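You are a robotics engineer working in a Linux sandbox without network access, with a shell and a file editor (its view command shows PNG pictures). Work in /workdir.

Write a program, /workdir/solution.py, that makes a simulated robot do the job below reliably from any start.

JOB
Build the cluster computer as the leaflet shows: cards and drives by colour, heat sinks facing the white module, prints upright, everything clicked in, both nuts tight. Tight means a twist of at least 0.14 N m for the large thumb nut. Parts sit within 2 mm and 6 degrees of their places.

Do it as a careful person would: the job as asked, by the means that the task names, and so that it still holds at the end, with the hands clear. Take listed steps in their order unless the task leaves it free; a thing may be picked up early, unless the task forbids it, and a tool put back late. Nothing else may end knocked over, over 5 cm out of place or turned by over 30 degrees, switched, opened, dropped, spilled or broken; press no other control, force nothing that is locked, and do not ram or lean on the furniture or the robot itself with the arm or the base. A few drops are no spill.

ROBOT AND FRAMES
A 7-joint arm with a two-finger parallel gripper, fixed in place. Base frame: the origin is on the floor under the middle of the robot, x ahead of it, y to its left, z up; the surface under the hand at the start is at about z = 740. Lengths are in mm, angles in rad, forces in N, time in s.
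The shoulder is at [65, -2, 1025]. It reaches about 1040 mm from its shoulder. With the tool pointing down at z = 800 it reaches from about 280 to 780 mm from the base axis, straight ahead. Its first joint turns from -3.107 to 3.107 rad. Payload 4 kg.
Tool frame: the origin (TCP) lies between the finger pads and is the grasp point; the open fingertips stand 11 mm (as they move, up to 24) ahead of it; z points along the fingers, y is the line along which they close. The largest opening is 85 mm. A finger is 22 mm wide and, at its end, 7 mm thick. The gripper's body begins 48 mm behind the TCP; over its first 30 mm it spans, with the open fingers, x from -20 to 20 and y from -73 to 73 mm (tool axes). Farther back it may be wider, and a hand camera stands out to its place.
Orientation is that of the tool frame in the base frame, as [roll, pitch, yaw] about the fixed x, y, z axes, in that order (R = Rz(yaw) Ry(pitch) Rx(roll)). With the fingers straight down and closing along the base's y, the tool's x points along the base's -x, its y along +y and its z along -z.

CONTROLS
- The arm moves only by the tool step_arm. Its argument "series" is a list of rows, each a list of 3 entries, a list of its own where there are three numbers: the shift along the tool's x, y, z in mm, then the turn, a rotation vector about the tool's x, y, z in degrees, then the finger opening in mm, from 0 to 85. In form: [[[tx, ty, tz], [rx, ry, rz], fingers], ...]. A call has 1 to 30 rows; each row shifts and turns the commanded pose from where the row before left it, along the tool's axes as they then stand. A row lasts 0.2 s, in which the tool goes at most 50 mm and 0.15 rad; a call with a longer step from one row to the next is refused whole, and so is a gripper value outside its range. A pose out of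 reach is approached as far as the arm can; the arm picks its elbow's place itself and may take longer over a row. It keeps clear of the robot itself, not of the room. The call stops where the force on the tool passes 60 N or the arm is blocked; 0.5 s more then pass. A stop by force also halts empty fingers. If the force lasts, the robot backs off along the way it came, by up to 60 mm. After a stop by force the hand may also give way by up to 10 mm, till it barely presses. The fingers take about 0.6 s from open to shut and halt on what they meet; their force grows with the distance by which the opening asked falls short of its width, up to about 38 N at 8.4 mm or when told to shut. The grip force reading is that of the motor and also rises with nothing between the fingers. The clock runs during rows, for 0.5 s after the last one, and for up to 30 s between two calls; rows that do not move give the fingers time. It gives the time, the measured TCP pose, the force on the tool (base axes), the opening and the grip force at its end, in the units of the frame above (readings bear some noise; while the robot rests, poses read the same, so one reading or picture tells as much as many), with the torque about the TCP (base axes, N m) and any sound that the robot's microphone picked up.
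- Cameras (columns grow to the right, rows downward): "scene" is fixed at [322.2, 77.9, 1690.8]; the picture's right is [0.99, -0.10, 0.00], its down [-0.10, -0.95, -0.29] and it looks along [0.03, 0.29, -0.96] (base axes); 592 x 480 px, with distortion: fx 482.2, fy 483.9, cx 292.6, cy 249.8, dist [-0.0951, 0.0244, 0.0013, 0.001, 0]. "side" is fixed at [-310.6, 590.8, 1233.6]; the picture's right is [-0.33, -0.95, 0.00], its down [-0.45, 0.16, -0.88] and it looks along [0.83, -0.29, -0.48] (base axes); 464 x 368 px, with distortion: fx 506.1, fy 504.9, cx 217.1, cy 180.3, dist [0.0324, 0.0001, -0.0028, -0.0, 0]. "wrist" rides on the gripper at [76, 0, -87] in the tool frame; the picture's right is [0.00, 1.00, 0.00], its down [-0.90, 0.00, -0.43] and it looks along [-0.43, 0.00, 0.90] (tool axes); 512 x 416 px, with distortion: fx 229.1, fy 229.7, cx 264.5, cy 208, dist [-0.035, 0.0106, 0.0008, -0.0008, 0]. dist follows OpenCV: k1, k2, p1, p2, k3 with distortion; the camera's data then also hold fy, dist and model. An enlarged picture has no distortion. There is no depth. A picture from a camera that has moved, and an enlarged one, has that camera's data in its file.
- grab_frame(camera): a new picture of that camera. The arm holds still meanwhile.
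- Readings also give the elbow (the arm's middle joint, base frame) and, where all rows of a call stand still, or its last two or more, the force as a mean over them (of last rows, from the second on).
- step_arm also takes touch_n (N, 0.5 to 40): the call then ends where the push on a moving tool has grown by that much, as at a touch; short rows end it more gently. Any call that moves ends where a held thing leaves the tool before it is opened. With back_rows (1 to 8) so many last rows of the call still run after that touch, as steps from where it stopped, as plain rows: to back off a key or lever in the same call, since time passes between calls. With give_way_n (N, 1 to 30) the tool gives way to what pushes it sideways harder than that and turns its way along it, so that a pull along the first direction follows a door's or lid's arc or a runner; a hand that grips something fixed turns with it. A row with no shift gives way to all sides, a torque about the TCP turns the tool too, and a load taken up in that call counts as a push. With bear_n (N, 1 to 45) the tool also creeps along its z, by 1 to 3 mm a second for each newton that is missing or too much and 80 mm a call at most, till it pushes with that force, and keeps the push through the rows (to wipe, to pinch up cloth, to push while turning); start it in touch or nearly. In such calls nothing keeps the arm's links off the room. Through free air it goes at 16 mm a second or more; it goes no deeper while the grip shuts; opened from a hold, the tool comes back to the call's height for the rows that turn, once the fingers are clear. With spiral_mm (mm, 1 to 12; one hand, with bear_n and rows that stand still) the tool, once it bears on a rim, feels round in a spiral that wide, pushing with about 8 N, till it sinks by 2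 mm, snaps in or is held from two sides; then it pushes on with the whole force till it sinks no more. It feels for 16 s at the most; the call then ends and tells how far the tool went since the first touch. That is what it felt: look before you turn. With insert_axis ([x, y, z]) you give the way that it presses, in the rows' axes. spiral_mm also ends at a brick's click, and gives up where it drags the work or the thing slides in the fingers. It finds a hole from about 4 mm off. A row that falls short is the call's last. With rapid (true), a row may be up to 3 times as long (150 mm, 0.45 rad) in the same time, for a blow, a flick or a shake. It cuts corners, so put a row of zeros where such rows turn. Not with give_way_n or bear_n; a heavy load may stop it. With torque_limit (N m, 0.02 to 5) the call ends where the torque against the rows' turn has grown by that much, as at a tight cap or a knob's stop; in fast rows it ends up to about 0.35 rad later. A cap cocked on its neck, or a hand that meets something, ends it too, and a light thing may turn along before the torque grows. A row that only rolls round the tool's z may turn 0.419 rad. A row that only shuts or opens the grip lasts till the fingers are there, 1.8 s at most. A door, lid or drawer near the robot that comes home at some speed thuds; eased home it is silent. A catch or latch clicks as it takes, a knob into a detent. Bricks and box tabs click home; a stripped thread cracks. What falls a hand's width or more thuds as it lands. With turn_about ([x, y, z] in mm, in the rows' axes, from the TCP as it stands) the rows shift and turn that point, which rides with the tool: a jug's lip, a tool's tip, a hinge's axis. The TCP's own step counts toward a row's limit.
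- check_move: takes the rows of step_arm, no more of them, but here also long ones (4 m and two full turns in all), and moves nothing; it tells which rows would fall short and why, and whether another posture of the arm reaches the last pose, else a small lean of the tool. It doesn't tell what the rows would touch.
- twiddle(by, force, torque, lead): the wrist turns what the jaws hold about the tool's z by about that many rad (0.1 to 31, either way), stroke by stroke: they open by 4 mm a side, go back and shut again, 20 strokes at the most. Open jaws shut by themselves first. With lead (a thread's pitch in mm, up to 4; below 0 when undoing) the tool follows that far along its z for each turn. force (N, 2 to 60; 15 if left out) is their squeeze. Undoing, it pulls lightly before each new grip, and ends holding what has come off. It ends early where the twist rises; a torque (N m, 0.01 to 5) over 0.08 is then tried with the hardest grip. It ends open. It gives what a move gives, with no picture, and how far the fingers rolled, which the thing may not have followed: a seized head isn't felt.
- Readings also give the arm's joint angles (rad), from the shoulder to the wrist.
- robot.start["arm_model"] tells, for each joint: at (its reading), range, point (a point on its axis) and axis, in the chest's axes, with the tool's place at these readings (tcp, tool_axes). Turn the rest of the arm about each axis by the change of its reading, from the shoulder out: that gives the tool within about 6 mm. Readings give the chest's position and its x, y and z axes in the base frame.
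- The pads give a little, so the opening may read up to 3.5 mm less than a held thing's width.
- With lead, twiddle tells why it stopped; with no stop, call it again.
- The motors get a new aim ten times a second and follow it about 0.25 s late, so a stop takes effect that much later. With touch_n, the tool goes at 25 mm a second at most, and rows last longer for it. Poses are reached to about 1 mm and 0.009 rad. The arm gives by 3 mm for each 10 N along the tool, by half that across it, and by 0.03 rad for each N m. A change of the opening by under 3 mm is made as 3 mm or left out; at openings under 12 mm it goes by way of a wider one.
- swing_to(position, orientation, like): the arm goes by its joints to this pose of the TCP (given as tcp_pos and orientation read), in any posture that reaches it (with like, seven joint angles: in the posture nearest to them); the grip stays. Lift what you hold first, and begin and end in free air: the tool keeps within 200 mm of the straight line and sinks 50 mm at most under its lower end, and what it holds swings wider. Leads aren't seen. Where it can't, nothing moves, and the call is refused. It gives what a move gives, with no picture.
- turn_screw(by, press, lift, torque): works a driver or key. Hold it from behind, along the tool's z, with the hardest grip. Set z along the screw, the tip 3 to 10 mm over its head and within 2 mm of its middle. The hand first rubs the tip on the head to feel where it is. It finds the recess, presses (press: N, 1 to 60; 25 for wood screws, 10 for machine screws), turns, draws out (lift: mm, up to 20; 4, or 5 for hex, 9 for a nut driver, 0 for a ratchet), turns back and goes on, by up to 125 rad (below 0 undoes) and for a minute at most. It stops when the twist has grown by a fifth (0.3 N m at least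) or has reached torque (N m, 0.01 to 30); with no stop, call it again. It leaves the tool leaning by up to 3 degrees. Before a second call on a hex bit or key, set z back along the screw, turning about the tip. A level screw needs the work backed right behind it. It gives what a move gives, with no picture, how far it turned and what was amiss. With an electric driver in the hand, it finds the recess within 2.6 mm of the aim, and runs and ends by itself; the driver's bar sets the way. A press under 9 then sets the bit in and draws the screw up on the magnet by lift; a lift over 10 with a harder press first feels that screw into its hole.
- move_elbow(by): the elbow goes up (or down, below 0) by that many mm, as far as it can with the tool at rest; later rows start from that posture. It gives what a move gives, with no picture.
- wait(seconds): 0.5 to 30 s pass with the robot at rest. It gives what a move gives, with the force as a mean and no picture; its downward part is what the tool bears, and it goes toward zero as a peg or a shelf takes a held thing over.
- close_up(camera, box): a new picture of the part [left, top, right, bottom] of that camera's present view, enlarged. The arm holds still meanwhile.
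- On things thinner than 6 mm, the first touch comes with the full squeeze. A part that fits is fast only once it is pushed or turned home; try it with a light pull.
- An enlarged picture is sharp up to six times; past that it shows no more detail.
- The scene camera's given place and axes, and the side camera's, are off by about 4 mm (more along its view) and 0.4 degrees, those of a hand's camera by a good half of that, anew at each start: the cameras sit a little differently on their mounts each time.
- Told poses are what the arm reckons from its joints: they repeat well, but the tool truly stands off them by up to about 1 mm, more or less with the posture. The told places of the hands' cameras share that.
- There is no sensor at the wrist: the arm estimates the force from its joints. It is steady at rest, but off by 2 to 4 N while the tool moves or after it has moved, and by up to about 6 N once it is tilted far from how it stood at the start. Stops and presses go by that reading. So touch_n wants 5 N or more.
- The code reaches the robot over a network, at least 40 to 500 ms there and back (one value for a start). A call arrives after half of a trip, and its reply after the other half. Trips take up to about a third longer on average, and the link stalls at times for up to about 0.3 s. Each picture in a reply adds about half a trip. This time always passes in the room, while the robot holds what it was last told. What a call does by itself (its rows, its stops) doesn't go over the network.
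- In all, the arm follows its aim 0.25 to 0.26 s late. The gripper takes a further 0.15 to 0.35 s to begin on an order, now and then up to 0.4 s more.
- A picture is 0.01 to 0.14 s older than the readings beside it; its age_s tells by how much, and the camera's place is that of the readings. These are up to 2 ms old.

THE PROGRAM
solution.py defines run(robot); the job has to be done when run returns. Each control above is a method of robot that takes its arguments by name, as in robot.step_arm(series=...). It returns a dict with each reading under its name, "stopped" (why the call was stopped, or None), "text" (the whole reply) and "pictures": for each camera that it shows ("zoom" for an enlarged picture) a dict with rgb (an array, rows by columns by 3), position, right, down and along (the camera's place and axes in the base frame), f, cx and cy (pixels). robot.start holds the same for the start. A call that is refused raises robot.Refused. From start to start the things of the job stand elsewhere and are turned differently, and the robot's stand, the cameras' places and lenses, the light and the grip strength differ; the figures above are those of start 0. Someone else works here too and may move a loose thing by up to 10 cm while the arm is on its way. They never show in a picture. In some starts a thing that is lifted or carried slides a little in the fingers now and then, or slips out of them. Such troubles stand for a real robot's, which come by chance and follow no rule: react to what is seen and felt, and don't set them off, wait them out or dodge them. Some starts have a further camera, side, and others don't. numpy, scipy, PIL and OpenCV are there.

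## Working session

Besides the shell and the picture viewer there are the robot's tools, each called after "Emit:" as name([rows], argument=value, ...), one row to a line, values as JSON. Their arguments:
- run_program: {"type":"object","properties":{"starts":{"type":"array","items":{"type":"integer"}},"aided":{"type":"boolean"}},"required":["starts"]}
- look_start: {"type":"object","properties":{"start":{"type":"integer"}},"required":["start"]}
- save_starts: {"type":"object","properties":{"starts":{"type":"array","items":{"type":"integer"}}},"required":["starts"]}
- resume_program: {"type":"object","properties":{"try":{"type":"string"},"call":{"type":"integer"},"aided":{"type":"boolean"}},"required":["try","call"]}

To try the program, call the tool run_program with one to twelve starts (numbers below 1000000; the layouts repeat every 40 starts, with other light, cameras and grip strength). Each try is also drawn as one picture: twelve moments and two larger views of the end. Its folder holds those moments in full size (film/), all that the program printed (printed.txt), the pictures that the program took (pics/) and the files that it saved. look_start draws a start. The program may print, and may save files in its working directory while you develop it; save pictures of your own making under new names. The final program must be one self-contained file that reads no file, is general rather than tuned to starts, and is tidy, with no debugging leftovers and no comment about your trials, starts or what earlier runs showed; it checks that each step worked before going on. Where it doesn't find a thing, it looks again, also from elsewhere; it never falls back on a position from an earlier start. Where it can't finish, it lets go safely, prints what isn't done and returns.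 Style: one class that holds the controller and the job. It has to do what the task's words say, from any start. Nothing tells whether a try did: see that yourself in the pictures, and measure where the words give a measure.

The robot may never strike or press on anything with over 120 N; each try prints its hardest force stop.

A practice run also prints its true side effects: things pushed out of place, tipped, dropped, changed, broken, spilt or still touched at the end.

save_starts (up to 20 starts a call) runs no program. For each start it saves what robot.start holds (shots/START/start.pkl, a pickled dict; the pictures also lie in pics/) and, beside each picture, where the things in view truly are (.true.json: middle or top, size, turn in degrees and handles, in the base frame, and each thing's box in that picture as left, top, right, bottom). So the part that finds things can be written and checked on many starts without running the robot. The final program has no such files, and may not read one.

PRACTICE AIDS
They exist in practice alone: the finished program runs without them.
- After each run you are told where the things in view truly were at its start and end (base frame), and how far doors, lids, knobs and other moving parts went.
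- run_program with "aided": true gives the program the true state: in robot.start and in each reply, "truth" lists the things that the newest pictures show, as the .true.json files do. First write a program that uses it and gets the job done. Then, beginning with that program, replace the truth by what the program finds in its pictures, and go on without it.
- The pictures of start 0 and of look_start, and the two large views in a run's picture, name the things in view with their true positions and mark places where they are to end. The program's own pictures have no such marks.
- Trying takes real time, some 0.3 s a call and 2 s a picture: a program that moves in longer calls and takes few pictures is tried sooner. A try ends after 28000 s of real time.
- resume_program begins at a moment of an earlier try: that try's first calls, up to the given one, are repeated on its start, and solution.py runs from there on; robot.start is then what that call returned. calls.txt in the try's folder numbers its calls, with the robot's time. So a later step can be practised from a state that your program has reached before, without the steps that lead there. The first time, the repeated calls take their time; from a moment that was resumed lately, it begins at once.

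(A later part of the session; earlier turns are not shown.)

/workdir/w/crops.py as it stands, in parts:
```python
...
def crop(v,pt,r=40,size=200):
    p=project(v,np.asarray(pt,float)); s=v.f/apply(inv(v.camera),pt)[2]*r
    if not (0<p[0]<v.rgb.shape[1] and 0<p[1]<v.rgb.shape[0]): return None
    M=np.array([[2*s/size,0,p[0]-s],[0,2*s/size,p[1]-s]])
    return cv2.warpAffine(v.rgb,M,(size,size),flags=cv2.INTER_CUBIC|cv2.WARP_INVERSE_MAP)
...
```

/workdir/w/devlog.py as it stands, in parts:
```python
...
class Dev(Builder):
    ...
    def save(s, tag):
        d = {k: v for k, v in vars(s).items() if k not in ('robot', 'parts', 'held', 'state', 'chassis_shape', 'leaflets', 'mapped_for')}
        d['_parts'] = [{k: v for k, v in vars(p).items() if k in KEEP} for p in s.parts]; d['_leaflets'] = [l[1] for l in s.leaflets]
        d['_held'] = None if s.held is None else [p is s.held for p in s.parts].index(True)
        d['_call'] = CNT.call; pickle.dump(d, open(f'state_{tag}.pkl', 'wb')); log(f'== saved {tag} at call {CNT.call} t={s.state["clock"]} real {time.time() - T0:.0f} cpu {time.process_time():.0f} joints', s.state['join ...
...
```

```bash
cd /workdir && python3 -c "
from PIL import Image, ImageDraw
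import glob
fs=sorted(glob.glob('runs/036_start*/film.png'))
W=Image.new('RGB',(4*400,3*400))
for i,f in enumerate(fs):
    im=Image.open(f).convert('RGB')
    c=im.crop((713+100,600,1206-100,900)).resize((400,400),Image.LANCZOS)
    ImageDraw.Draw(c).text((4,4),f.split('/')[1],fill=(255,255,255))
    W.paste(c,((i%4)*400,(i//4)*400))
W.save('w/end036.png')
"; sed -n 700,1130p solution.py
```

```text
    strength = np.hypot(tint[..., 0], tint[..., 1])
    if colour in HUES:
        hue, span, least = HUES[colour]
        off = np.degrees(abs(wrap(np.arctan2(tint[..., 1], tint[..., 0]) - np.radians(hue))))
        match = ramp(off, span + 10, span) * ramp(strength, 0.7 * least, 1.3 * least)
        return match * ramp(light, -0.1, -0.22) * ramp(strength, 0.45, 0.3) if colour == 'navy' else match
    plain = ramp(strength, 0.2, 0.13)
    if colour == 'white':
        return plain * ramp(tone[..., 1] - tone[..., 2], 0.055, 0.105) * ramp(light, -0.9, -0.6)
    if colour == 'silver':
        return plain * ramp(light, -0.4, 0.0)
    if colour == 'black':
        return plain * ramp(light, -0.35, -0.6)
    if colour == 'sooty':
        return np.maximum(likeness(tone, 'black'), likeness(tone, 'brown'))
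    if colour == 'dark':
        return ramp(light, -0.25, -0.55) * ramp(strength, 0.5, 0.3)
    if colour in ('mat', 'lit mat'):
        untinted = ramp(np.hypot(tone[..., 1], tone[..., 2]), 0.07, 0.04)
        return untinted * ramp(light - 0.3 * (colour != 'mat'), -0.8, -0.55)
    return plain * ramp(light, -1.1, -0.7)


def disc(view, diameter):
    """A disc of so many mm on the table, in a picture's pixels."""
    width = int(diameter * view.f / view.range) | 1
    return cv2.getStructuringElement(cv2.MORPH_ELLIPSE, (width, width))


def colour_map(view, colour):
    """A picture's likeness to a colour.

    'open' is where it shows the room and not the hand, and 'gleam' a narrow shine of metal. The fan's colours
    are taken without the wires of its grille, and a nut's without the stripes of its rim.
    """
    if colour not in view.maps:
        if colour == 'open':
            view.maps[colour] = np.ones(view.image.shape[:2], np.float32)
            for body, at in view.cover:
                for solid in body.solids:
                    points = apply(at, np.vstack([solid.corners, skin(solid)]))
                    points = points[apply(inv(view.camera), points)[:, 2] > 5]
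                    if len(points):
                        cv2.fillConvexPoly(view.maps[colour], cv2.convexHull(project(view, points).astype(np.int32)), 0)
            view.maps[colour] = cv2.erode(view.maps[colour], np.ones((5, 5)))
        elif colour == 'gleam':
            ridges = cv2.morphologyEx(tones(view.image)[..., 0], cv2.MORPH_TOPHAT, disc(view, 16))
            view.maps[colour] = (ramp(ridges, 0.04, 0.2) * colour_map(view, 'grey')).astype(np.float32)
        else:
            view.maps[colour] = likeness(tones(view.image) - view.mat, colour).astype(np.float32)
            if colour in GAPS:
                view.maps[colour] = cv2.morphologyEx(view.maps[colour], cv2.MORPH_CLOSE, disc(view, GAPS[colour]))
    return view.maps[colour]


def from_above(views, colour, corner, cell, count, heights):
    """A map of where a colour fills all of the given heights, as a mean over the pictures, and their number."""
    total, seen = np.zeros((2, count, count), np.float32)
    for view in views:
        lens = np.array([[view.f, 0, view.centre[0]], [0, view.f, view.centre[1]], [0, 0, 1]]) @ inv(view.camera)[:3]
        warps = [lens @ np.array([[cell, 0, corner[0]], [0, cell, corner[1]], [0, 0, z], [0, 0, 1]]) for z in heights]
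        shown, filled = (np.min([cv2.warpPerspective(colour_map(view, name), warp, (count, count),
                                                     flags=cv2.INTER_LINEAR | cv2.WARP_INVERSE_MAP)
                                 for warp in warps], 0) for name in ('open', colour))
        total += shown * filled
        seen += shown
    return total / (seen + 0.5), seen


def sightings(key, height, views, centre, radius):
    """The likeliest poses of a thing that stands so high over the table, and how its patch of colour stands out."""
    half, middle = key.half, key.centre + height * Z
    cell = max(1.0, half[:2].min() / 4)
    corner, count = centre[:2] - radius, int(2 * radius / cell)
    heights = centre[2] + middle[2] + (np.array([-0.8, 0.8]) * half[2] if half[2] > 2 else np.zeros(1))
    filled, _ = from_above(views, key.colour, corner, cell, count, heights)
    margin = max(3.0, half[:2].min() / 2)
    steps = cell * np.arange(-int((norm(half[:2]) + 2 * margin) / cell), int((norm(half[:2]) + 2 * margin) / cell) + 1)
    grid = np.stack(np.meshgrid(steps, steps), -1)
    yaws = np.linspace(0, np.pi, 1 if key.round else int(np.clip(8 * half[:2].max() / half[:2].min(), 18, 36)), False)
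    best, best_yaw = np.zeros((2, count, count), np.float32)
    for yaw in yaws:
        outside = norm(grid) - half[0] if key.round else (abs(grid @ pose(turn=yaw * Z)[:2, :2]) - half[:2]).max(-1)
        inner, outer = outside < -0.3, (outside > 0.7) & (outside < 0.7 + margin)
        score = cv2.filter2D(filled, -1, inner / inner.sum() - outer / outer.sum())
        best_yaw[score > best], best = yaw, np.maximum(best, score)
    peaks = np.argwhere((best > 0.12) & (best == cv2.dilate(best, np.ones((9, 9)))))
    peaks = peaks[norm(cell * peaks - radius) < radius]
    peaks = sorted(peaks, key=lambda peak: -best[tuple(peak)])[:40]
    return [(pose(np.r_[corner + cell * peak[::-1], centre[2] + height], float(best_yaw[tuple(peak)]) * Z)
             @ pose(-middle * (1, 1, 0)), best[tuple(peak)]) for peak in peaks]


def face_points(solid, count=4):
    """Points spread over a solid's faces, count by count on each, and the normals there."""
    shares = np.array(list(product((2 * np.arange(count) + 1) / count - 1, repeat=2)))
    normals = np.repeat(np.vstack([np.eye(3), -np.eye(3)]), len(shares), 0)
    points = np.vstack([np.insert(shares, k, side, 1) for side in (1, -1) for k in range(3)])
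    if solid.round:
        points[:, :2] = unit(points[:, :2]) * np.where(normals[:, 2:] == 0, 1, 0.7)
        normals[:, :2] = points[:, :2] * (normals[:, 2:] == 0)
    return solid.centre + points * solid.half, normals


def colour_match(thing, at, views, others=()):
    """How well the pictures show a shape's colours where they should, from 0 to 1.

    A dark plug or a brown rotor counts only where the thing has fallen over and bares it.
    """
    matches = []
    for solid in thing.solids:
        if solid.colour and (solid.colour not in ('dark', 'brown') or at[2, 2] < 0.8):
            points, normals = face_points(solid)
            total = weight = 0.0
            for view in views:
                eye = apply(inv(at), view.camera[:3, 3])
                facing = (unit(eye - points) * normals).sum(1)
                keep = np.flatnonzero(facing > 0.15)
                keep = keep[in_sight(points[keep], at, view, others)]
                keep = keep[~hidden(points[keep], eye, thing.solids, own=True)]
                if len(keep):
                    pixels = project(view, apply(at, points[keep]))[None]
                    total += sample(colour_map(view, solid.colour), pixels)[0] @ facing[keep] ** 2
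                    weight += facing[keep] @ facing[keep]
            if weight > 0.1:
                matches.append(total / weight)
    return (np.mean(matches) + np.min(matches)) / 2 if matches else 0.0


def fin_evidence(at, view):
    """Over zero where a card shows stripes just if its heat sink faces the camera; zero if the view can't tell."""
    eye = apply(inv(at), view.camera[:3, 3]) - 38 * Z
    if abs(unit(eye)[0]) < 0.35 or view.f / norm(eye) < 1.8:
        return 0.0
    side, heights = np.sign(eye[0]), np.arange(31, 46, 0.3)
    points = np.array([[(10 * side, y, z) for y in range(-12, 13)] for z in heights])
    levels = tones(sample(view.image, project(view, apply(at, points))))[..., 0].mean(1)
    levels -= np.polyval(np.polyfit(heights, levels, 2), heights)
    return side * min(abs(np.mean(levels * np.exp(2j * np.pi * heights / FIN_PITCH))) - 0.02, 0.02)


def darkness(places, at, view, others):
    """How much darker a picture shows places on a guide than 6 mm to either side; nan if too few are in sight."""
    rows = np.array(list(places))[:, None] + np.outer((-6, 0, 6), X)
    shown = np.isin(np.arange(3 * len(rows)), in_sight(rows.reshape(-1, 3), at, view, others)).reshape(-1, 3).all(1)
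    levels = tones(sample(view.image, project(view, apply(at, rows))))[shown, :, 0]
    return np.median(np.median(levels, 1) - levels[:, 1]) if 2 * shown.sum() >= len(rows) else np.nan


def guide_evidence(at, view, others):
    """Two figures, over zero where a guide shows its grooves and its pin holes on the sides where they should be."""
    def marked(xs, ys, zs, most):
        return min(abs(darkness(product(xs, ys, zs), at, view, others)), most)

    eye = apply(inv(at), view.camera[:3, 3]) - 20.5 * Z
    side, end = np.sign(eye[1:])
    side_slant, end_slant = side * unit(eye - 6 * side * Y)[1], end * unit(eye - 20.5 * end * Z)[2]
    slots, height = SLOTS.values(), [20.5 + 20.5 * end]
    grooves = side * (marked(slots, [6 * side], (8, 20, 32), 0.2) - 0.1) * side_slant * (side_slant > 0.25)
    notches = (marked(slots, [4.5], height, 0.3) - marked(slots, [-4.5], height, 0.3)) * end_slant * (end_slant > 0.15)
    holes = end * (0.06 - marked((-26, 26), (-1, 0, 1), height, 0.12)) * end_slant * (end_slant > 0.15)
    return np.nan_to_num([np.nansum([grooves, notches]), holes])


def facing(part, at, views, others):
    """How much more a part's shade, lettering, fins or grooves show where they should than half a turn away."""
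    if part.kind == 'guide':
        return 0.02 + sum(guide_evidence(at, view, others)[0] for view in views)
    if part.shade is None:
        return 0.0
    if part.kind == 'card' and at[2, 2] < 0.8:
        return sum(fin_evidence(at, view) for view in views if len(in_sight(38 * Z[None], at, view, others)))
    levels = []
    for points in (part.shade, part.shade * (-1, -1, 1)):
        values = []
        for view in views:
            keep = in_sight(points, at, view, others)
            keep = keep[~hidden(points[keep], apply(inv(at), view.camera[:3, 3]), part.shape.solids, own=True)]
            if len(keep):
                values += list(tones(sample(view.image, project(view, apply(at, points[keep]))[None]))[0, :, 0])
        if len(values) < len(points) / 2:
            return 0.0
        levels.append(-abs(np.diff(values)).mean() if part.kind == 'module' else np.mean(values))
    return levels[1] - levels[0]


def best_views(thing, at, views, most=3):
    """Those pictures that show most of a shape, in most detail."""
    points = thing.skin[::4]
    worth = [len(in_sight(points, at, view, ())) ** 2 * view.f / norm(view.camera[:3, 3] - at[:3, 3]) for view in views]
    return [views[k] for k in np.argsort(worth)[::-1][:most] if worth[k] > 0.2 * max(worth) and worth[k] > 0]


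def settle(part, at, views, others, spread, tilt=None):
    """Fits a loose thing to pictures, and rates the result by its edges and its colours."""
    best = best_views(part.shape, at, views)
    tilt = tilt or (0.1 if part.kind == 'backplane' else 0.004 if abs(at[2, :3]).max() > 0.9999 else 0.02)
    frame = pose(apply(at, part.shape.middle))
    spin = 1e-4 if part.turns > 2 and abs(at[2, 2]) > 0.99 else spread / max(part.shape.radius, 20)
    freedom = 0.6 + 30 * tilt, tilt, tilt, spin
    found = fit(part.shape, at, best, others, (spread, spread, *freedom), frame, (spread, spread / 2, 0.6, 0.3))
    shade = facing(part, found.at, views, others)
    inverted = (part.kind == 'guide' and part.upset
                and sum(guide_evidence(found.at, view, others)[1] for view in views) < -0.01)
    if shade < 0 or inverted:
        turn = pose(turn=np.pi * (shade < 0) * Z) @ about(part.shape.middle, np.pi * inverted * Y)
        found = fit(part.shape, found.at @ turn, best, others, (1, 1, *freedom), frame, (0.6, 0.3))
    found.match, found.shade = colour_match(part.shape, found.at, views, others), min(abs(shade), 0.25)
    found.score = found.support * min(1.0, found.match / (part.vivid if at[2, 2] > 0.8 else 0.85))
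    return found


def resettle(part, views, others):
    """Fits a thing anew to pictures, and tells whether it has been knocked askew since it was last seen."""
    same = settle(part, part.at, views, others, 3.0)
    askew = max((settle(part, part.at @ pose(turn=slope * Y), views, others, 4.0, 0.15) for slope in (0, -0.15, 0.15)),
                key=lambda found: found.score)
    same.knocked, askew.knocked = False, True
    return askew if askew.score > max(same.score + 0.1, 0.5) else same


def taken(part, at, others):
    """Whether a part at this pose would be where another thing is, or where it has been mistaken before."""
    spot = apply(at, part.key.centre)
    return (any(distance(apply(inv(frame), spot)[None], other) < 2 for other, frame in others)
            or any(norm(spot - decoy) < 8 for decoy in part.decoys))


def search(part, height, views, centre, radius, others):
    """The places round a point where a thing may stand so high over the table, the best rated first."""
    guesses = []
    for at, contrast in sightings(part.key, height, views, centre, radius):
        if not taken(part, at, others):
            spot = apply(at, part.key.centre)
            shown = [view for view in views if len(in_sight(part.shape.corners, at, view, ()))]
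            for turn in (0, np.pi) if part.kind in ('chassis', 'backplane', 'card') else (0,):
                guess = about(spot, turn * Z) @ at
                guesses.append((contrast * colour_match(part.shape, guess, shown), guess, shown))
    places = [settle(part, guess @ pose(turn=slope * Y), shown, others, max(3.0, part.shape.radius / 25))
              for promise, guess, shown in sorted(guesses, key=lambda entry: -entry[0])[:10] if promise > 0.04
              for slope in ((0, -0.15, 0.15, -0.3, 0.3) if part.kind == 'backplane' else (0,))]
    return sorted(places, key=lambda found: -found.score)


def silhouette_rating(thing, views):
    """A function that rates many poses of a shape by how its colours fill its outline in pictures, and end there."""
    body, probes = thing.solids[0], []
    halo = SimpleNamespace(**{**vars(body), 'half': body.half + 2.5})
    for solid, share in [(body, 1.8), (halo, -0.8)] + [(solid, 0.3) for solid in thing.solids[1:] if solid.colour]:
        count = 6 if solid.colour == body.colour else 3
        points, normals = face_points(solid, count)
        faces, whole = solid.half.prod() / solid.half, body if solid is halo else solid
        weights = share * (abs(normals) @ faces) * 2 / count ** 2 / sum(whole.half.prod() / whole.half)
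        maps = [cv2.GaussianBlur(colour_map(view, solid.colour.replace('grey', 'gleam')) * colour_map(view, 'open'),
                                 (0, 0), view.f / view.range) - (solid.colour != body.colour) for view in views]
        probes.append((np.float32(points - body.centre).T, np.float32(normals).T, np.float32(weights), maps))

    def rating(places, turns):
        total, seen = 0.0, 0.5
        for number, view in enumerate(views):
            middles = np.float32(apply(inv(view.camera), places))
            pixels = np.float32(project(view, places))
            shown = cv2.remap(colour_map(view, 'open'), pixels[None], None, cv2.INTER_NEAREST)[0]
            axes = np.float32(view.camera[:3, :3].T @ turns)
            toward = -(unit(middles)[:, None] @ axes)[:, 0]
            for points, normals, weights, maps in probes:
                local = (axes.reshape(-1, 3) @ points).reshape(len(places), 3, -1) + middles[..., None]
                columns, rows = (np.float32(view.centre[k]) + np.float32(view.f) * local[:, k] / local[:, 2]
                                 for k in (0, 1))
                values = cv2.remap(maps[number], columns, rows, cv2.INTER_LINEAR)
                total += shown * ((values * (toward @ normals).clip(0)) @ weights)
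            seen += shown
        return total / seen
    return rating


def tumbles(thing, views, centre, radius):
    """Poses of any attitude and height at which a shape suits the colours of pictures, the best first.

    Many random poses, where the pictures agree on the colour of its body, are each improved by random steps.
    """
    random, body, cell = np.random.default_rng(0), thing.solids[0], 3.0
    corner, silhouettes = centre - (radius, radius, 0), silhouette_rating(thing, views)

    def rating(places, turns):
        matrices = turns.as_matrix()
        lowest = (matrices[:, 2] @ (thing.corners - body.centre).T).min(1) + places[:, 2] - centre[2]
        return silhouettes(places, matrices) + lowest.clip(None, 0) / 30

    filled = np.array([from_above(views, body.colour.replace('grey', 'gleam'), corner, cell, int(2 * radius / cell),
                                  [centre[2] + height])[0] for height in np.arange(0, 130, cell)], float).T ** 6
    chance = (filled / (gaussian_filter(filled, body.half.max() / cell) + 0.002) + 1e-9).ravel()
    cells = random.choice(chance.size, 1000, p=chance / chance.sum())
    places = corner + cell * np.c_[np.unravel_index(cells, filled.shape)]
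    turns = Rotation.from_quat(random.normal(size=(len(places), 4)))
    ratings = rating(places, turns)
    for size in np.geomspace(1, 0.1, 90):
        shifts, spins = random.normal(0, size, (2, *places.shape)) * (random.random((2, *places.shape)) < 0.5)
        shifted = places + turns.apply(shifts * (3 + body.half / 4))
        turned = turns * Rotation.from_rotvec(0.5 * spins)
        trial = rating(shifted, turned)
        better = trial > ratings
        places[better], turns[better], ratings[better] = shifted[better], turned[better], trial[better]
    return [pose(places[k], turns[k].as_matrix()) @ pose(-body.centre)
            for k in np.argsort(-ratings) if ratings[k] > 0.03]


def unexplained(view, colour, others):
    """A copy of a picture in which a colour counts for little where known things account for it."""
    weight = np.ones(view.image.shape[:2], np.float32)
    solids = [(apply(at, solid.corners), solid.colour) for thing, at in others for solid in thing.solids]
    for corners, own in sorted(solids, key=lambda solid: solid[0][:, 2].max()):
        if apply(inv(view.camera), corners)[:, 2].min() > 20:
            cv2.fillConvexPoly(weight, cv2.convexHull(project(view, corners).astype(np.int32)),
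                               0.3 if colour in (own, ALIKE.get(own)) else 1.0)
    return SimpleNamespace(**{**vars(view), 'maps': {**view.maps, colour: colour_map(view, colour) * weight}})


def could_rest(part, at, table, others):
    """Whether a part at this pose is clear of the table and of other things, yet near enough to one of them."""
    height = apply(at, part.shape.corners)[:, 2].min() - table
    core = apply(at, part.shape.solids[0].centre + np.vstack([0 * Z, 0.7 * np.diag(part.shape.solids[0].half),
                                                              -0.7 * np.diag(part.shape.solids[0].half)]))
    return (height > -3 and (bool(part.spare) or at[2, 2] > 0.5)
            and all(distance(apply(inv(frame), core), other) > -1 for other, frame in others)
            and (height < 25 or clearance(part.shape, at, others, 5) < 5))


def search_fallen(part, views, centre, radius, others, starts=()):
    """Like search, for a part that may lie or lean in any way; starts are poses to try among the others."""
    body, guesses = part.shape.solids[0], []
    views = [unexplained(view, body.colour, others) for view in views]
    for at in tumbles(part.shape, views, centre, radius):
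        near = [guess for guess in guesses if norm(apply(guess, body.centre) - apply(at, body.centre)) < 25]
        if (len(guesses) < 40 and len(near) < 14
                and all(norm(apply(guess - at, part.shape.corners)).max() > 7 for guess in near)
                and not taken(part, at, others) and could_rest(part, at, centre[2] - 3, others)):
            guesses.append(at)
    standing = [found for height in {0, part.stand}
                for found in search(part, height, views, centre, radius, others)[:2]]
    if part.kind == 'pillar':
        guesses += [found.at @ about(part.key.centre, 0.22 * np.array([np.cos(way), np.sin(way), 0]))
                    for found in standing for way in np.arange(6) * np.pi / 3]
    places = [settle(part, righted(part, at), views, others, 3.0, 0.15) for at in guesses + list(starts)]
    places = sorted(places + standing, key=lambda found: -found.score)
    guesses = [found.at @ about(body.centre, np.pi * axis) for found in places[:4] for axis in (X, Y, Z, 0 * Z)]
    if part.kind == 'nut':
        guesses += [pose(apply(found.at, body.centre), yaw * Z) @ pose(turn=np.pi / 2 * Y) @ pose(-body.centre)
                    for found in places[:3] for yaw in np.arange(16) * np.pi / 8]
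    places += [settle(part, righted(part, at), views, others, 2.0, 0.1) for at in guesses]
    lying = []
    for found, up in product(sorted(places, key=lambda found: -found.score)[:12], part.ups):
        at = resting(part, found.at, up, centre[2])
        if (abs(found.at[2, :3] @ up) > 0.3 or part.kind == 'drive') and abs(apply(at - found.at, body.centre)[2]) < 9:
            if all(norm(apply(at - other, part.shape.corners)).max() > 3 for other in lying):
                lying.append(at)
    for at in lying:
        found = settle(part, at, views, others, 3.0, 0.004)
        height = apply(found.at, part.shape.corners)[:, 2].min() - centre[2]
        if abs(height) < 2:
            found.at, found.score = raised(found.at, -height), 1.15 * found.score
        places.append(found)
    places = [found for found in places
              if could_rest(part, found.at, centre[2], others) and not taken(part, found.at, others)]
    return sorted(places, key=lambda found: -found.score * (1 + 0.5 * found.shade * (part.kind != 'card')))


def ground_map(views, centre, things):
    """A map of how high things stand round a point on the table, and the roomiest spots on the mat.

    Whatever is neither known nor bare mat is taken for a low thing.
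    """
    cell, count = 4.0, 250
    corner = centre[:2] - cell * count / 2
    bare = from_above(views, 'lit mat', corner, cell, count, [centre[2]])[0] > 0.4
    heights = np.where(bare, 0, 20).astype(np.float32)
    for body, at in things:
        for solid in body.solids:
            points = apply(at, solid.corners)
            outline = cv2.convexHull(np.rint((points[:, :2] - corner) / cell).astype(np.int32))
            heights = np.maximum(heights, cv2.fillConvexPoly(0 * heights, outline, points[:, 2].max() - centre[2]))
    places = corner + cell * np.stack(np.meshgrid(*[np.arange(count)] * 2), -1)
    room = cell * cv2.distanceTransform((heights == 0).astype(np.uint8), cv2.DIST_L2, 5)
    worth = room.clip(0, 70) - (abs(norm(places - SHOULDER[:2]) - 500) - 80).clip(0) / 3
    spots = []
    for _ in range(3):
        spots.append(np.r_[places[np.unravel_index(worth.argmax(), worth.shape)], centre[2]])
        worth[norm(places - spots[-1][:2]) < 90] = -np.inf
    return SimpleNamespace(corner=corner, cell=cell, spots=spots, table=centre[2],
                           heights=cv2.dilate(heights, np.ones((3, 3))))


def crowding(ground, points):
    """How deep points reach into what stands on the table, all told."""
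    cells = np.rint((points[:, :2] - ground.corner) / ground.cell).astype(int).clip(0, len(ground.heights) - 1)
    heights = ground.heights[cells[:, 1], cells[:, 0]]
    return ((heights + 8 - points[:, 2] + ground.table).clip(0) * (heights > 0)).sum()


def leaflet(views, centre):
    """The most evident leaflet behind a point, searched as a sloping sheet of white; None if there is none."""
    cell, count, slope = 6.0, 260, np.radians(60)
    corner, heights = centre[:2] - cell * count / 2, (0, 8, 30, 70, 130)
    maps = []
    for height in heights:
        (white, seen), (mat, _) = (from_above(views, colour, corner, cell, count, [centre[2] + height])
                                   for colour in ('white', 'mat'))
        maps.append(white - 0.3 * seen.clip(0, 1) - 2 * mat if height else -2 * white)
    steps = cell * np.arange(-36, 37)
    grid = np.stack(np.meshgrid(steps, steps), -1)
    best, foot = 0.0, None
    for yaw in bearing(centre) - np.pi / 2 + np.arange(-0.8, 0.8, 0.04):
        along, back = np.moveaxis(grid @ pose(turn=yaw * Z)[:2, :2], -1, 0)
        score = 0.0
        for height, evidence in zip(heights, maps):
            row = ramp(abs(back - (height / np.tan(slope) if height else -12)), 8, 0) * (abs(along) < LEAFLET_WIDTH / 2)
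            score += cv2.filter2D(evidence, -1, row / row.sum())
        if score.max() > best:
            peak = np.unravel_index(score.argmax(), score.shape)
            best, foot = score.max(), pose(np.r_[corner + cell * np.array(peak[::-1]), centre[2]], yaw * Z)
    if foot is None:
        return None
    found = fit(leaflet_shape(3), foot @ pose(turn=slope * X), views, (), (10, 10, 2, 0.01, 1e-3, 0.04), foot,
                (10, 5, 2.5, 1.2))
    return found.at if best * found.support > 0.22 else None


# ---------------------------------------------------------------- the controller and the job

SURE = 0.48        # the rating from which a sighting counts as the thing itself
LIGHT_TOUCH = 8.0  # N
```

View /workdir/w/end036.png

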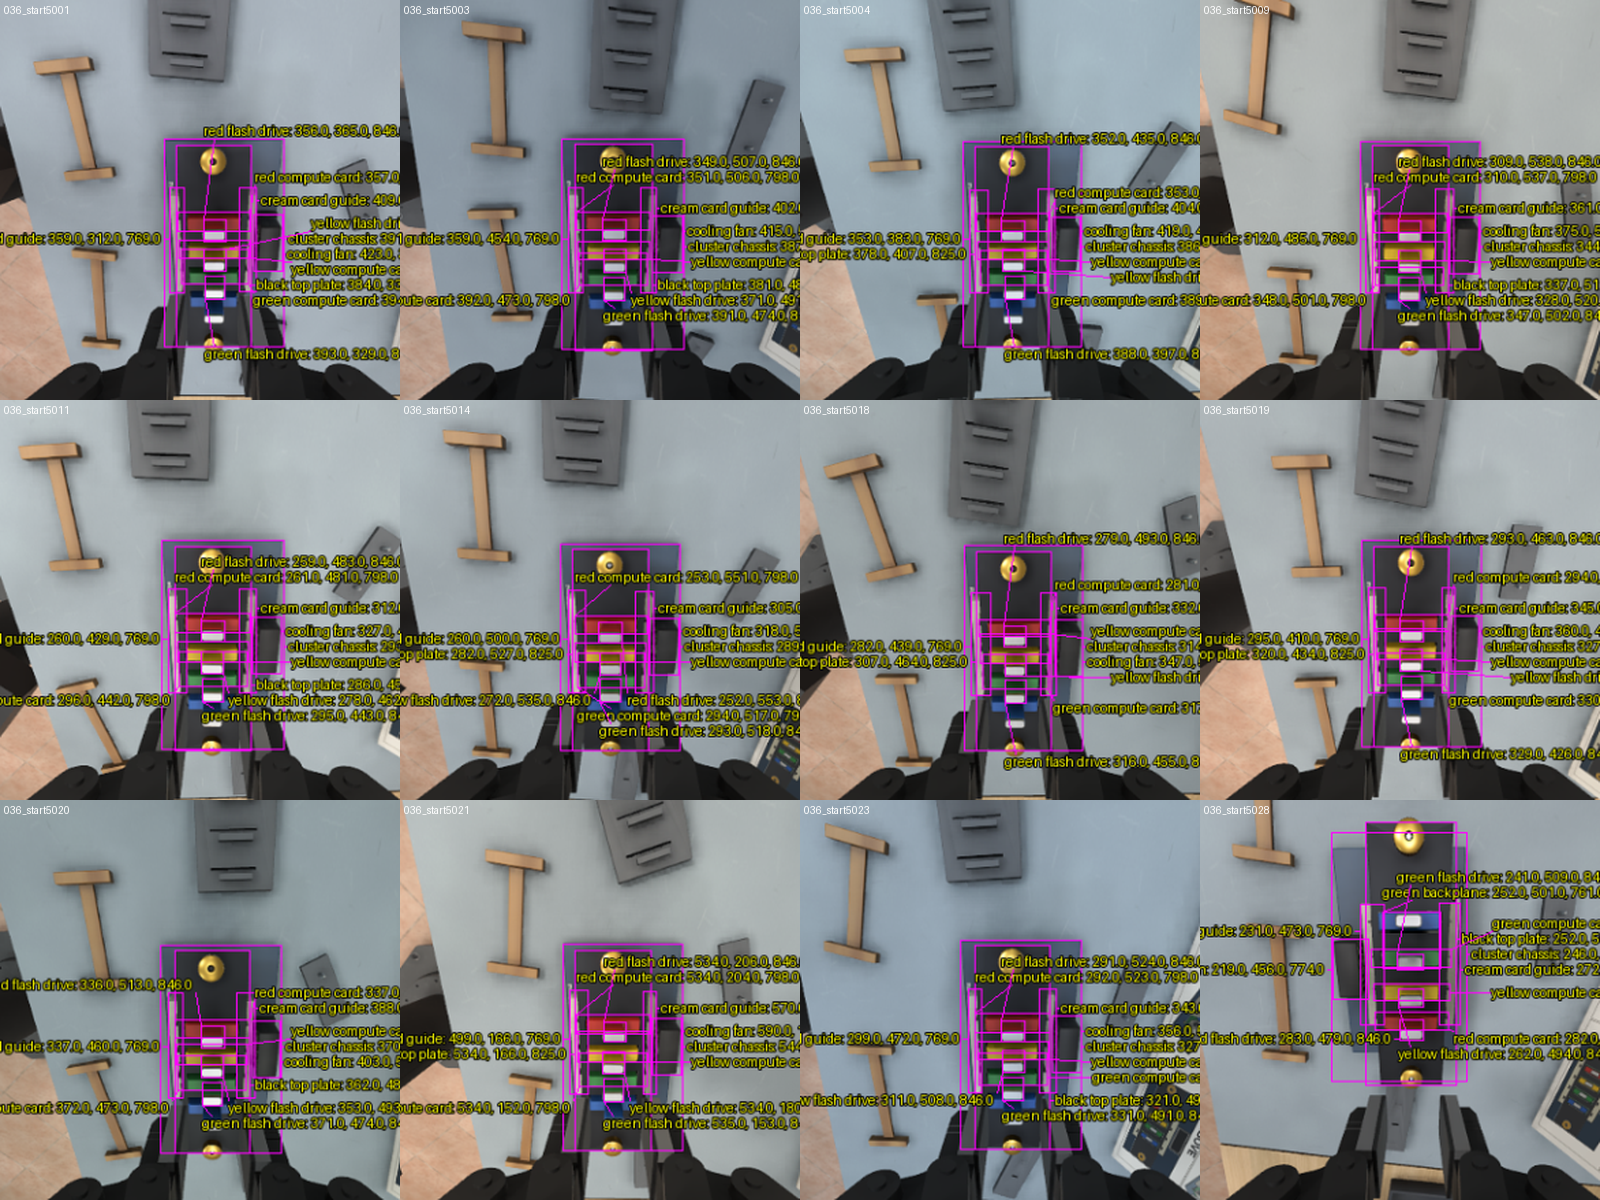

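```bash
cd /workdir && sed -n 1130,1560p solution.py
```

```text
LIGHT_TOUCH = 8.0  # N
NUT_TWIST = 0.22   # N m, safely over what counts as tight
NUT_PITCH = 0.7    # mm
REGRIP = 3.0       # what setting a part down counts against an awkward grip
SEATED = (0.7, 0.7, 2, 0.02, 0.02, 0.02)  # how far off its pose a part in its seat may be


class Trouble(Exception):
    """A step that didn't work out."""


class Builder:
    """Moves the arm, looks through its cameras and builds the kit, one part after the other."""

    def __init__(self, robot):
        self.robot = robot
        self.table = 740.0
        self.chassis = None
        self.chassis_shape = chassis_shape()
        self.parts = kit()
        self.leaflets = []
        self.surveys = 0
        self.held = self.hold = self.in_hand = self.gripped = self.dropped = None
        self.stage = self.ground = None
        self.snags = []
        self.clicked = self.stuck = False
        self.sightings = []
        self.camera_error = np.eye(4)
        self.bias = np.zeros(3)
        self.mat = None
        self.note(robot.start)
        self.gap = min(85.0, robot.start['finger_gap'])
        wrist = robot.start['pictures']['wrist']
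        self.mount = inv(self.tool) @ self.camera_pose(wrist)
        self.lens = self.view_of(wrist)

    # ------------------------------------------------------------ moving

    def note(self, reply):
        """Takes in the readings of a reply, and notices the loss of a held part."""
        self.state = reply
        self.tool = pose(reply['tcp_pos'] + self.bias, Rotation.from_euler('xyz', reply['orientation']).as_matrix())
        self.listen(reply)
        if self.held and (reply['finger_gap'] < self.hold.width - 5 or 'left the tool' in (reply['stopped'] or '')):
            part, self.dropped, self.held = self.held, self.tool[:3, 3], None
            part.at, part.hint, part.upset, part.decoys = None, self.tool[:3, 3], True, []
            raise Trouble('it slipped out of the fingers')

    def listen(self, reply):
        self.clicked |= any(line.startswith('heard') and ('snap' in line or 'click' in line)
                            for line in reply['text'].splitlines())

    def follow(self, poses, **options):
        """Leads the tool through closely spaced poses; tells whether it got to the last one."""
        poses = [self.tool] + poses
        steps = [offset(a, b) for a, b in zip(poses, poses[1:])]
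        rows = [[step[:3].round(3).tolist(), np.degrees(step[3:]).round(3).tolist(), float(self.gap)] for step in steps]
        for first in range(0, len(rows), 30):
            self.note(self.robot.step_arm(series=rows[first:first + 30], **options))
            miss = offset(poses[min(first + 30, len(rows))], self.tool)
            if self.state['stopped'] or norm(miss[:3]) > 8 or norm(miss[3:]) > 0.05:
                return False
        return True

    def move(self, *goals, stride=45.0, pause=0, **options):
        """Moves the tool to one pose after the other, then rests for some rows."""
        poses = [self.tool]
        for goal in goals:
            twist = np.clip(self.state['joint angles'][6], -1, 1) if len(poses) == 1 else 0.0
            poses += path(poses[-1], goal, stride, twist)
        return self.follow(poses[1:] + [poses[-1]] * pause, **options)

    def nudge(self, goal, **options):
        """A fine move; it leaves out a turn that is too small for the arm to make."""
        if norm(offset(self.tool, goal)[3:]) < 0.009:
            point = self.in_hand[:3, 3] if self.held else np.zeros(3)
            goal = pose(apply(goal, point) - apply(self.tool, point)) @ self.tool
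        return self.move(goal, **options)

    def set_gap(self, gap):
        self.gap = gap
        self.move(pause=1)

    def draw_back(self, distance):
        """Takes the hand up and out; a second go makes up for a stop by the force that is still on it."""
        clear = drawn_in(backed(self.tool, distance))
        return self.move(clear, stride=20) or self.move(clear, stride=20)

    def aloft(self, tool, extra=0.0):
        """The pose over a given one at which the hand and its load pass over all but the leaflets."""
        tops = [apply(at, body.corners)[:, 2].max() for body, at in self.surroundings(tall=False)]
        lowest = min(apply(at, body.corners)[:, 2].min() for body, at in self.load(tool))
        return drawn_in(raised(tool, max(max(tops + [self.table + 100]) + 20 + extra - lowest, 0)))

    def load(self, tool):
        """The hand and what it holds, each as a shape and its pose."""
        if self.held:
            return [(hand_shape(self.hold.width), tool), (self.held.shape, tool @ self.in_hand)]
        return [(hand_shape(round(self.gap)), tool)]

    def clear_of_leaflets(self, tool):
        return all(clearance(body, at, self.leaflets) > 10 for body, at in self.load(tool))

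    def travel(self, goal):
        """Goes to a pose by way of free air."""
        step = offset(self.tool, goal)
        way = [goal]
        if norm(step[:3]) > 25 or norm(step[3:]) > 0.2:
            for extra in range(0, 200, 40):
                way = [self.aloft(self.tool, extra), self.aloft(goal, extra), goal]
                if all(map(self.clear_of_leaflets, path(way[0], way[1], 25)[:-1])):
                    break
        if not self.move(*way):
            raise Trouble('the arm was held up on its way')

    def swing(self, tool):
        """Goes to a pose in free air by the joints, so that the elbow ends up straight over the arm."""
        direction, *_, twist = posture(tool)
        try:
            self.note(self.robot.swing_to(position=tool[:3, 3].tolist(),
                                          orientation=Rotation.from_matrix(tool[:3, :3]).as_euler('xyz').tolist(),
                                          like=[direction, 0.4, 0.0, 1.4, 0.0, 1.3, twist]))
        except self.robot.Refused:
            self.travel(tool)

    # ------------------------------------------------------------ looking

    @staticmethod
    def camera_pose(picture):
        axes = np.c_[picture['right'], picture['down'], picture['along']]
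        return pose(picture['position'], Rotation.from_matrix(axes).as_matrix())

    def view_of(self, picture):
        return SimpleNamespace(camera=self.camera_pose(picture), f=picture['f'], cover=[], maps={}, mat=self.mat,
                               range=picture['position'][2] - self.table,
                               centre=np.array([picture['cx'], picture['cy']]),
                               image=cv2.GaussianBlur(picture['rgb'].astype(np.float32), (0, 0), 1.0))

    def look(self, points):
        """An enlarged picture from the wrist that shows these points."""
        self.lens.camera = self.tool @ self.mount
        size = np.array(self.lens.image.shape[1::-1])
        pixels = np.clip(project(self.lens, points), 0, size)
        middle, half = (pixels.max(0) + pixels.min(0)) / 2, np.maximum(np.ptp(pixels, axis=0) / 2 + 4, size / 12)
        return self.enlarge(np.r_[np.clip(middle - half, 0, size - 40), np.clip(middle + half, 40, size)])

    def look_round(self, bottom=0.57):
        """Two enlarged pictures that show what the wrist camera sees past the fingers."""
        size = np.tile(self.lens.image.shape[1::-1], 2)
        return [self.enlarge(size * (left, bottom - 0.57, left + 0.57, bottom)) for left in (0, 0.43)]

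    def enlarge(self, box):
        reply = self.robot.close_up(camera='wrist', box=[int(value) for value in box])
        self.listen(reply)
        view = self.view_of(reply['pictures']['zoom'])
        view.told = view.camera
        self.reckon(view.told)
        view.tool = self.tool
        view.camera = view.told @ self.camera_error
        view.cover = [(hand_shape(round(min(self.state['finger_gap'], 85)), False), self.tool)] + self.leaflets
        return view

    def reckon(self, camera):
        """Reconciles the tool's readings with the told places of the wrist camera, which are steadier."""
        self.sightings.append((self.tool[:3, :3], camera[:3, 3] - self.state['tcp_pos'],
                               self.tool[:3, :3].T @ camera[:3, :3]))
        turns, gaps, mounts = map(np.array, zip(*self.sightings))
        terms = np.vstack([np.c_[turn, np.eye(3)] for turn in turns] + [0.2 * np.eye(6)[:3]])
        solution = np.linalg.lstsq(terms, np.r_[gaps.ravel(), 0.2 * CAMERA_MOUNT], rcond=None)[0]
        self.mount, self.bias = pose(solution[:3], Rotation.from_matrix(mounts.mean(0)).as_matrix()), solution[3:]
        self.tool = camera @ inv(self.mount)

    def viewpoint(self, target, twist, height, slant=0.15):
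        """The tool pose from which the camera, about this high over a point, has it well clear of the fingers."""
        for height in height + np.arange(0, 200, 25):
            tool = pointing_down((0, 0, 0), bearing(target) + twist)
            tool[:3, 3] = target + height * Z - apply(tool @ self.mount, (0, 0, 0)) + slant * height * tool[:3, 0]
            tool = leaned(tool, target)
            if all(clearance(body, at, self.surroundings()) > 10 for body, at in self.load(tool)):
                break
        return tool

    def peer(self, target, twist, height):
        """Pictures of the table round a point."""
        self.travel(self.viewpoint(target, twist, height))
        return self.look_round()

    # ------------------------------------------------------------ knowing where things are

    def surroundings(self, apart_from=None, tall=True):
        """The known things on the table, each as a shape and its pose."""
        things = [(part.shape, part.at) for part in self.parts
                  if part.at is not None and part is not apart_from and part is not self.held]
        if self.chassis is not None:
            things.append((self.chassis_shape, self.chassis))
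        return things + (self.leaflets if tall else [])

    def assembly(self):
        """The chassis with all that is built into it, as one shape."""
        return joined([(self.chassis_shape, np.eye(4))] + [(part.shape, part.seat) for part in self.parts if part.done])

    def place_chassis(self, at):
        self.chassis = pose(np.r_[at[:2, 3], self.table], heading(at) * Z)
        for part in self.parts:
            if part.done:
                part.at = self.chassis @ part.seat

    def spot_chassis(self, views, centre, radius):
        """Searches pictures for the chassis; tells whether they show it."""
        places = search(model('chassis', self.assembly(), self.chassis_shape.solids[0]), 0, views, centre, radius, ())
        if places and places[0].score > 0.4:
            self.place_chassis(places[0].at)
            return True
        return False

    def find_chassis(self):
        """Looks for the chassis, first in the direction in which the scene camera looks."""
        scene = self.camera_pose(self.robot.start['pictures']['scene'])
        ahead = bearing(apply(scene, (self.table - scene[2, 3]) / scene[2, 2] * Z))
        for turn, radius in ((0, 500), (-0.5, 560), (0.5, 560), (0, 380), (-1.1, 480), (1.1, 480), (0, 660)):
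            spot = apply(pose(SHOULDER * (1, 1, 0), (ahead + turn) * Z), (radius, 0, self.table))
            self.swing(self.viewpoint(spot, 0, 420))
            views = self.look_round()
            for view in views:
                view.mat = mat_tone(views)
            if self.spot_chassis(views, spot, 400):
                return
        raise Trouble('the chassis is nowhere to be seen')

    def calibrate(self):
        """Measures the chassis from several sides, and with it how the wrist camera sits on its mount."""
        centre = apply(self.chassis, (0, 10, 10))
        views = []
        for twist, height in ((-2.0, 230), (-0.7, 290), (0.7, 230), (2.0, 290)):
            self.travel(self.viewpoint(centre, twist, height))
            views.append(self.look(bounds(self.chassis_shape, self.chassis, 5)))
            if len(views) == 1:
                self.chassis = fit(self.chassis_shape, self.chassis, views, (), (10, 10, 1, 0.001, 0.001, 0.1),
                                   widths=(6, 3, 1.5, 0.8)).at
        stiffness = np.diag(np.array([20, 20, 0.5, 1e-4, 1e-4, 0.1, 3, 3, 3, 0.005, 0.005, 0.005]) ** -2.0)
        start, step = pose(np.r_[self.chassis[:2, 3], self.table], heading(self.chassis) * Z), np.zeros(12)
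        for width in (2.5, 1.5, 0.8, 0.5, 0.3):
            searches = [edge_search(self.chassis_shape, self.chassis, view, (), 3 * width) for view in views]
            for _ in range(4):
                normal, pull = stiffness.copy(), -stiffness @ step
                for found in filter(None, searches):
                    error, trust = edge_errors(found, self.chassis, width)
                    slopes = np.c_[edge_slopes(found, self.chassis, self.chassis),
                                   -edge_slopes(found, self.chassis, found.view.camera)]
                    normal += (slopes.T * trust * 0.15 / width) @ slopes
                    pull += (slopes.T * trust * 0.15 / width) @ error
                step += np.linalg.solve(normal, pull)
                self.chassis, self.camera_error = moved(start, step[:6]), moved(np.eye(4), step[6:])
                for view in views:
                    view.camera = view.told @ self.camera_error
        self.table, self.mat = self.chassis[2, 3], mat_tone(views)

    def look_about(self):
        """Pictures from all round the chassis, each time from other places."""
        centre = self.chassis[:3, 3]
        frame = pose(centre, (bearing(centre) + 0.35 * (self.surveys % 3)) * Z)
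        self.surveys += 1
        places = ((-100, 160, 0), (70, 220, 0.6), (230, 150, 0), (230, -130, 0), (60, -170, -0.6), (-100, -130, 0))
        return [view for outward, left, twist in places
                for view in self.peer(apply(frame, (outward, left, 0)), twist, 400)]

    def survey(self):
        """Looks for the leaflets and the loose parts."""
        centre, views = self.chassis[:3, 3], self.look_about()
        while self.surveys == 1 and len(self.leaflets) < 3 and (at := leaflet(views, centre)) is not None:
            self.leaflets.append((leaflet_shape(130, 3), at))
            for view in views:
                view.cover.append(self.leaflets[-1])
                view.maps.pop('open', None)
        self.review(views, centre, 480)
        self.identify([part for part in self.parts if part.at is None and not part.upset], views, centre, 480)
        self.ground = ground_map(views, centre, self.surroundings())

    def review(self, views, centre, radius, after_fall=False):
        """Checks the loose parts round a point against new pictures; a falling part may have knocked them."""
        for part in self.parts:
            if part.at is not None and not part.seated and norm((part.at[:3, 3] - centre)[:2]) < radius:
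                found = resettle(part, views, self.surroundings(apart_from=part))
                if found.score < (0.45 if after_fall else 0.3):
                    part.at, part.hint, part.upset = None, part.at[:3, 3], part.upset or after_fall
                elif found.knocked:
                    part.at, part.hint, part.upset = found.at, found.at[:3, 3], True

    def identify(self, parts, views, centre, radius):
        """Gives lost parts the best rated places in the pictures; like parts tend to stand together."""
        def rank(pair):
            found, part = pair
            company = any(other.kind == part.kind and 15 < norm((near.at - found.at)[:3, 3]) < 100
                          for near, other in pairs if near.score > 0.4 and other is not part)
            return norm((found.at[:3, 3] - centre)[:2]) / 2000 - found.score - 0.15 * company

        others = self.surroundings()
        places = {name: search(part, part.stand, views, centre, radius, others)
                  for name, part in {part.name: part for part in parts}.items()}
        pairs = [(found, part) for part in parts for found in places[part.name] if found.score > 0.15]
        doubtful = set()
        for found, part in sorted(pairs, key=rank):
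            if part.at is None and id(part) not in doubtful and not taken(part, found.at, self.surroundings()):
                if found.score > SURE:
                    part.at, part.hint = found.at, None
                else:
                    part.hint = found.at[:3, 3]
                    doubtful.add(id(part))
        for part in parts:
            if part.at is not None and facing(part, part.at, views, self.surroundings(apart_from=part)) < 0:
                part.at = part.at @ pose(turn=np.pi * Z)
            if all(other.at is not None for other in parts if other.name == part.name) and not part.decoys:
                part.decoys = [apply(found.at, part.key.centre) for found in places[part.name]
                               if norm((found.at - part.at)[:3, 3]) > 30
                               and not taken(part, found.at, self.surroundings())]

    def examine(self, part, guess):
        """Looks closely, from three sides, at a part that may lie in any way; gives the best rated pose or None."""
        middle, views = apply(guess, part.shape.middle), []
        for twist in (-2.0, 0.0, 2.0):
            self.travel(self.viewpoint(middle, twist, 230, 0.45))
            views.append(self.look(middle + SIGNS * (part.shape.radius + 8)))
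        places = search_fallen(part, views, np.r_[middle[:2], self.table], part.shape.radius + 20,
                               self.surroundings(apart_from=part), [guess])
        return places[0] if places and places[0].score > SURE + 0.07 * (part.kind != 'card') else None

    def track_down(self, part, views, centre, radius):
        """Examines the places where pictures seem to show a fallen part, and gives it the best of them."""
        tried, results = [], []
        for found in search_fallen(part, views, centre, radius, self.surroundings(apart_from=part)):
            middle = apply(found.at, part.shape.middle)
            new = all(norm(middle - other) > 20 + part.shape.radius / 2 for other in tried)
            if new and found.score > 0.2 and len(tried) < 4:
                tried.append(middle)
                results += filter(None, [self.examine(part, found.at)])
                if results and results[-1].score > 0.68:
                    break
        if results:
            part.at = max(results, key=lambda found: found.score).at

    def inspect_hint(self, part):
        """Takes a closer look round the place where a part may be."""
        if part.at is None and part.hint is not None:
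            spot, part.hint = np.r_[part.hint[:2], self.table], None
            views = []
            for twist in (-1.7, 0.0, 1.7) if part.upset else (-1.0, 1.0):
                self.travel(self.viewpoint(spot, twist, 310, 0.35))
                views += self.look_round(0.7)
            if part.upset:
                self.review(views, spot, 130, after_fall=True)
                self.track_down(part, views, spot, 220)
            else:
                self.identify([part], views, spot, 180)

    def hunt(self, part):
        """Looks for a part until its place is known: first where it may be, then all over the mat."""
        hint = part.hint
        self.inspect_hint(part)
        if part.at is None and not part.upset:
            self.survey()
            self.inspect_hint(part)
            if part.at is None:
                part.hint, part.upset, part.decoys = hint, True, []
                self.inspect_hint(part)
        if part.at is None:
            self.track_down(part, self.look_about(), self.chassis[:3, 3], 420)
        if part.at is None:
            part.hint, part.upset, part.decoys = hint, False, []
            raise Trouble('it is nowhere to be seen')

    # ------------------------------------------------------------ choosing a grip

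    def strain(self, tool, width, gap, others=(), lift=30):
        """How awkward a tool pose is for closing from a gap to a width: infinite if out of reach or without room."""
        hand = hand_shape(round(gap))
        if (hand.corners @ tool[2, :3]).min() + tool[2, 3] < self.table + 0.5:
            return np.inf
        if not (in_reach(tool) and in_reach(backed(tool, lift))):
            return np.inf
        room = 8.0
        for body, back in ((hand, 0), (hand, 25), (hand, 55), (hand_shape(width - 1), 0)) if others else ():
            room = clearance(body, backed(tool, back), others, room)
            if room < 0.5:
                return np.inf
        snags = sum(1 + 1.5 * (snag[:3, 2] @ tool[:3, 2] > 0.95) for snag in self.snags
                    if norm(apply(snag, 20 * Z) - apply(tool, 20 * Z)) < 12 and abs(snag[:3, 1] @ tool[:3, 1]) > 0.97)
        return (8 - room) / 8 + 2 * lean(tool) + max(0, abs(posture(tool)[5]) - 2.2) + snags

    def strain_on_mat(self, tool, width, gap, others=()):
        """Like strain, with regard to all that the map of the table shows under the back of the hand."""
        cost = self.strain(tool, width, gap, others)
        if cost < np.inf:
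            points = hand_shape(round(gap)).skin[::4]
            cost += crowding(self.ground, apply(tool, points[points[:, 2] < -10])) / 100
        return cost

    def best_pose(self, part, at, tool, width, gap, lift=30):
        """Of the like poses of a part at a place, the least awkward for a given hold, and how awkward it is."""
        others = self.surroundings(apart_from=part)
        choices = [at @ pose(turn=2 * np.pi * turn / part.turns * Z) for turn in range(part.turns)]
        choices.sort(key=lambda choice: abs(posture(choice @ tool)[5] - posture(self.tool)[5]))
        best = (np.inf, None)
        for rank, choice in enumerate(choices):
            if best[0] > 0.05 * rank:
                cost = 0.05 * rank + self.strain(choice @ tool, width, gap, others, lift)
                best = min(best, (cost, choice), key=lambda pair: pair[0])
        return best

    def strain_at_seat(self, part, tool, width):
        return self.best_pose(part, self.chassis @ part.seat, tool, width, width + 6, part.entry + 10)[0]

    def plan(self, part):
        """Chooses a hold that suits both where a part is and its seat, or else a detour; tells if there is either."""
        best, least, self.stage = None, np.inf, None
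        for hold in sorted(part.holds, key=lambda hold: hold.cost):
            if hold.cost < least and part.at[2, 2] > 0.8:
                cost, source = self.best_pose(part, part.at, hold.grip, hold.width, hold.gap)
                if hold.cost + cost < least:
                    cost += self.strain_at_seat(part, hold.tool, hold.width)
                    if hold.cost + cost < least:
                        best, least = (hold, source), hold.cost + cost
        if best:
            self.hold, part.at = best
        return bool(best) or part.upset and self.plan_detour(part)

    def stages(self, part):
        """Poses in which a part could be set down on the mat, and how much in the way other things are there."""
        stages = [resting(part, pose(spot, (bearing(spot) + yaw) * Z) @ pose(-part.shape.middle), up, self.table - 0.5)
                  for spot in self.ground.spots for up in part.ups for yaw in np.arange(8) * np.pi / 4]
        return stages, np.array([crowding(self.ground, apply(stage, part.shape.skin[::4])) / 100 for stage in stages])
```

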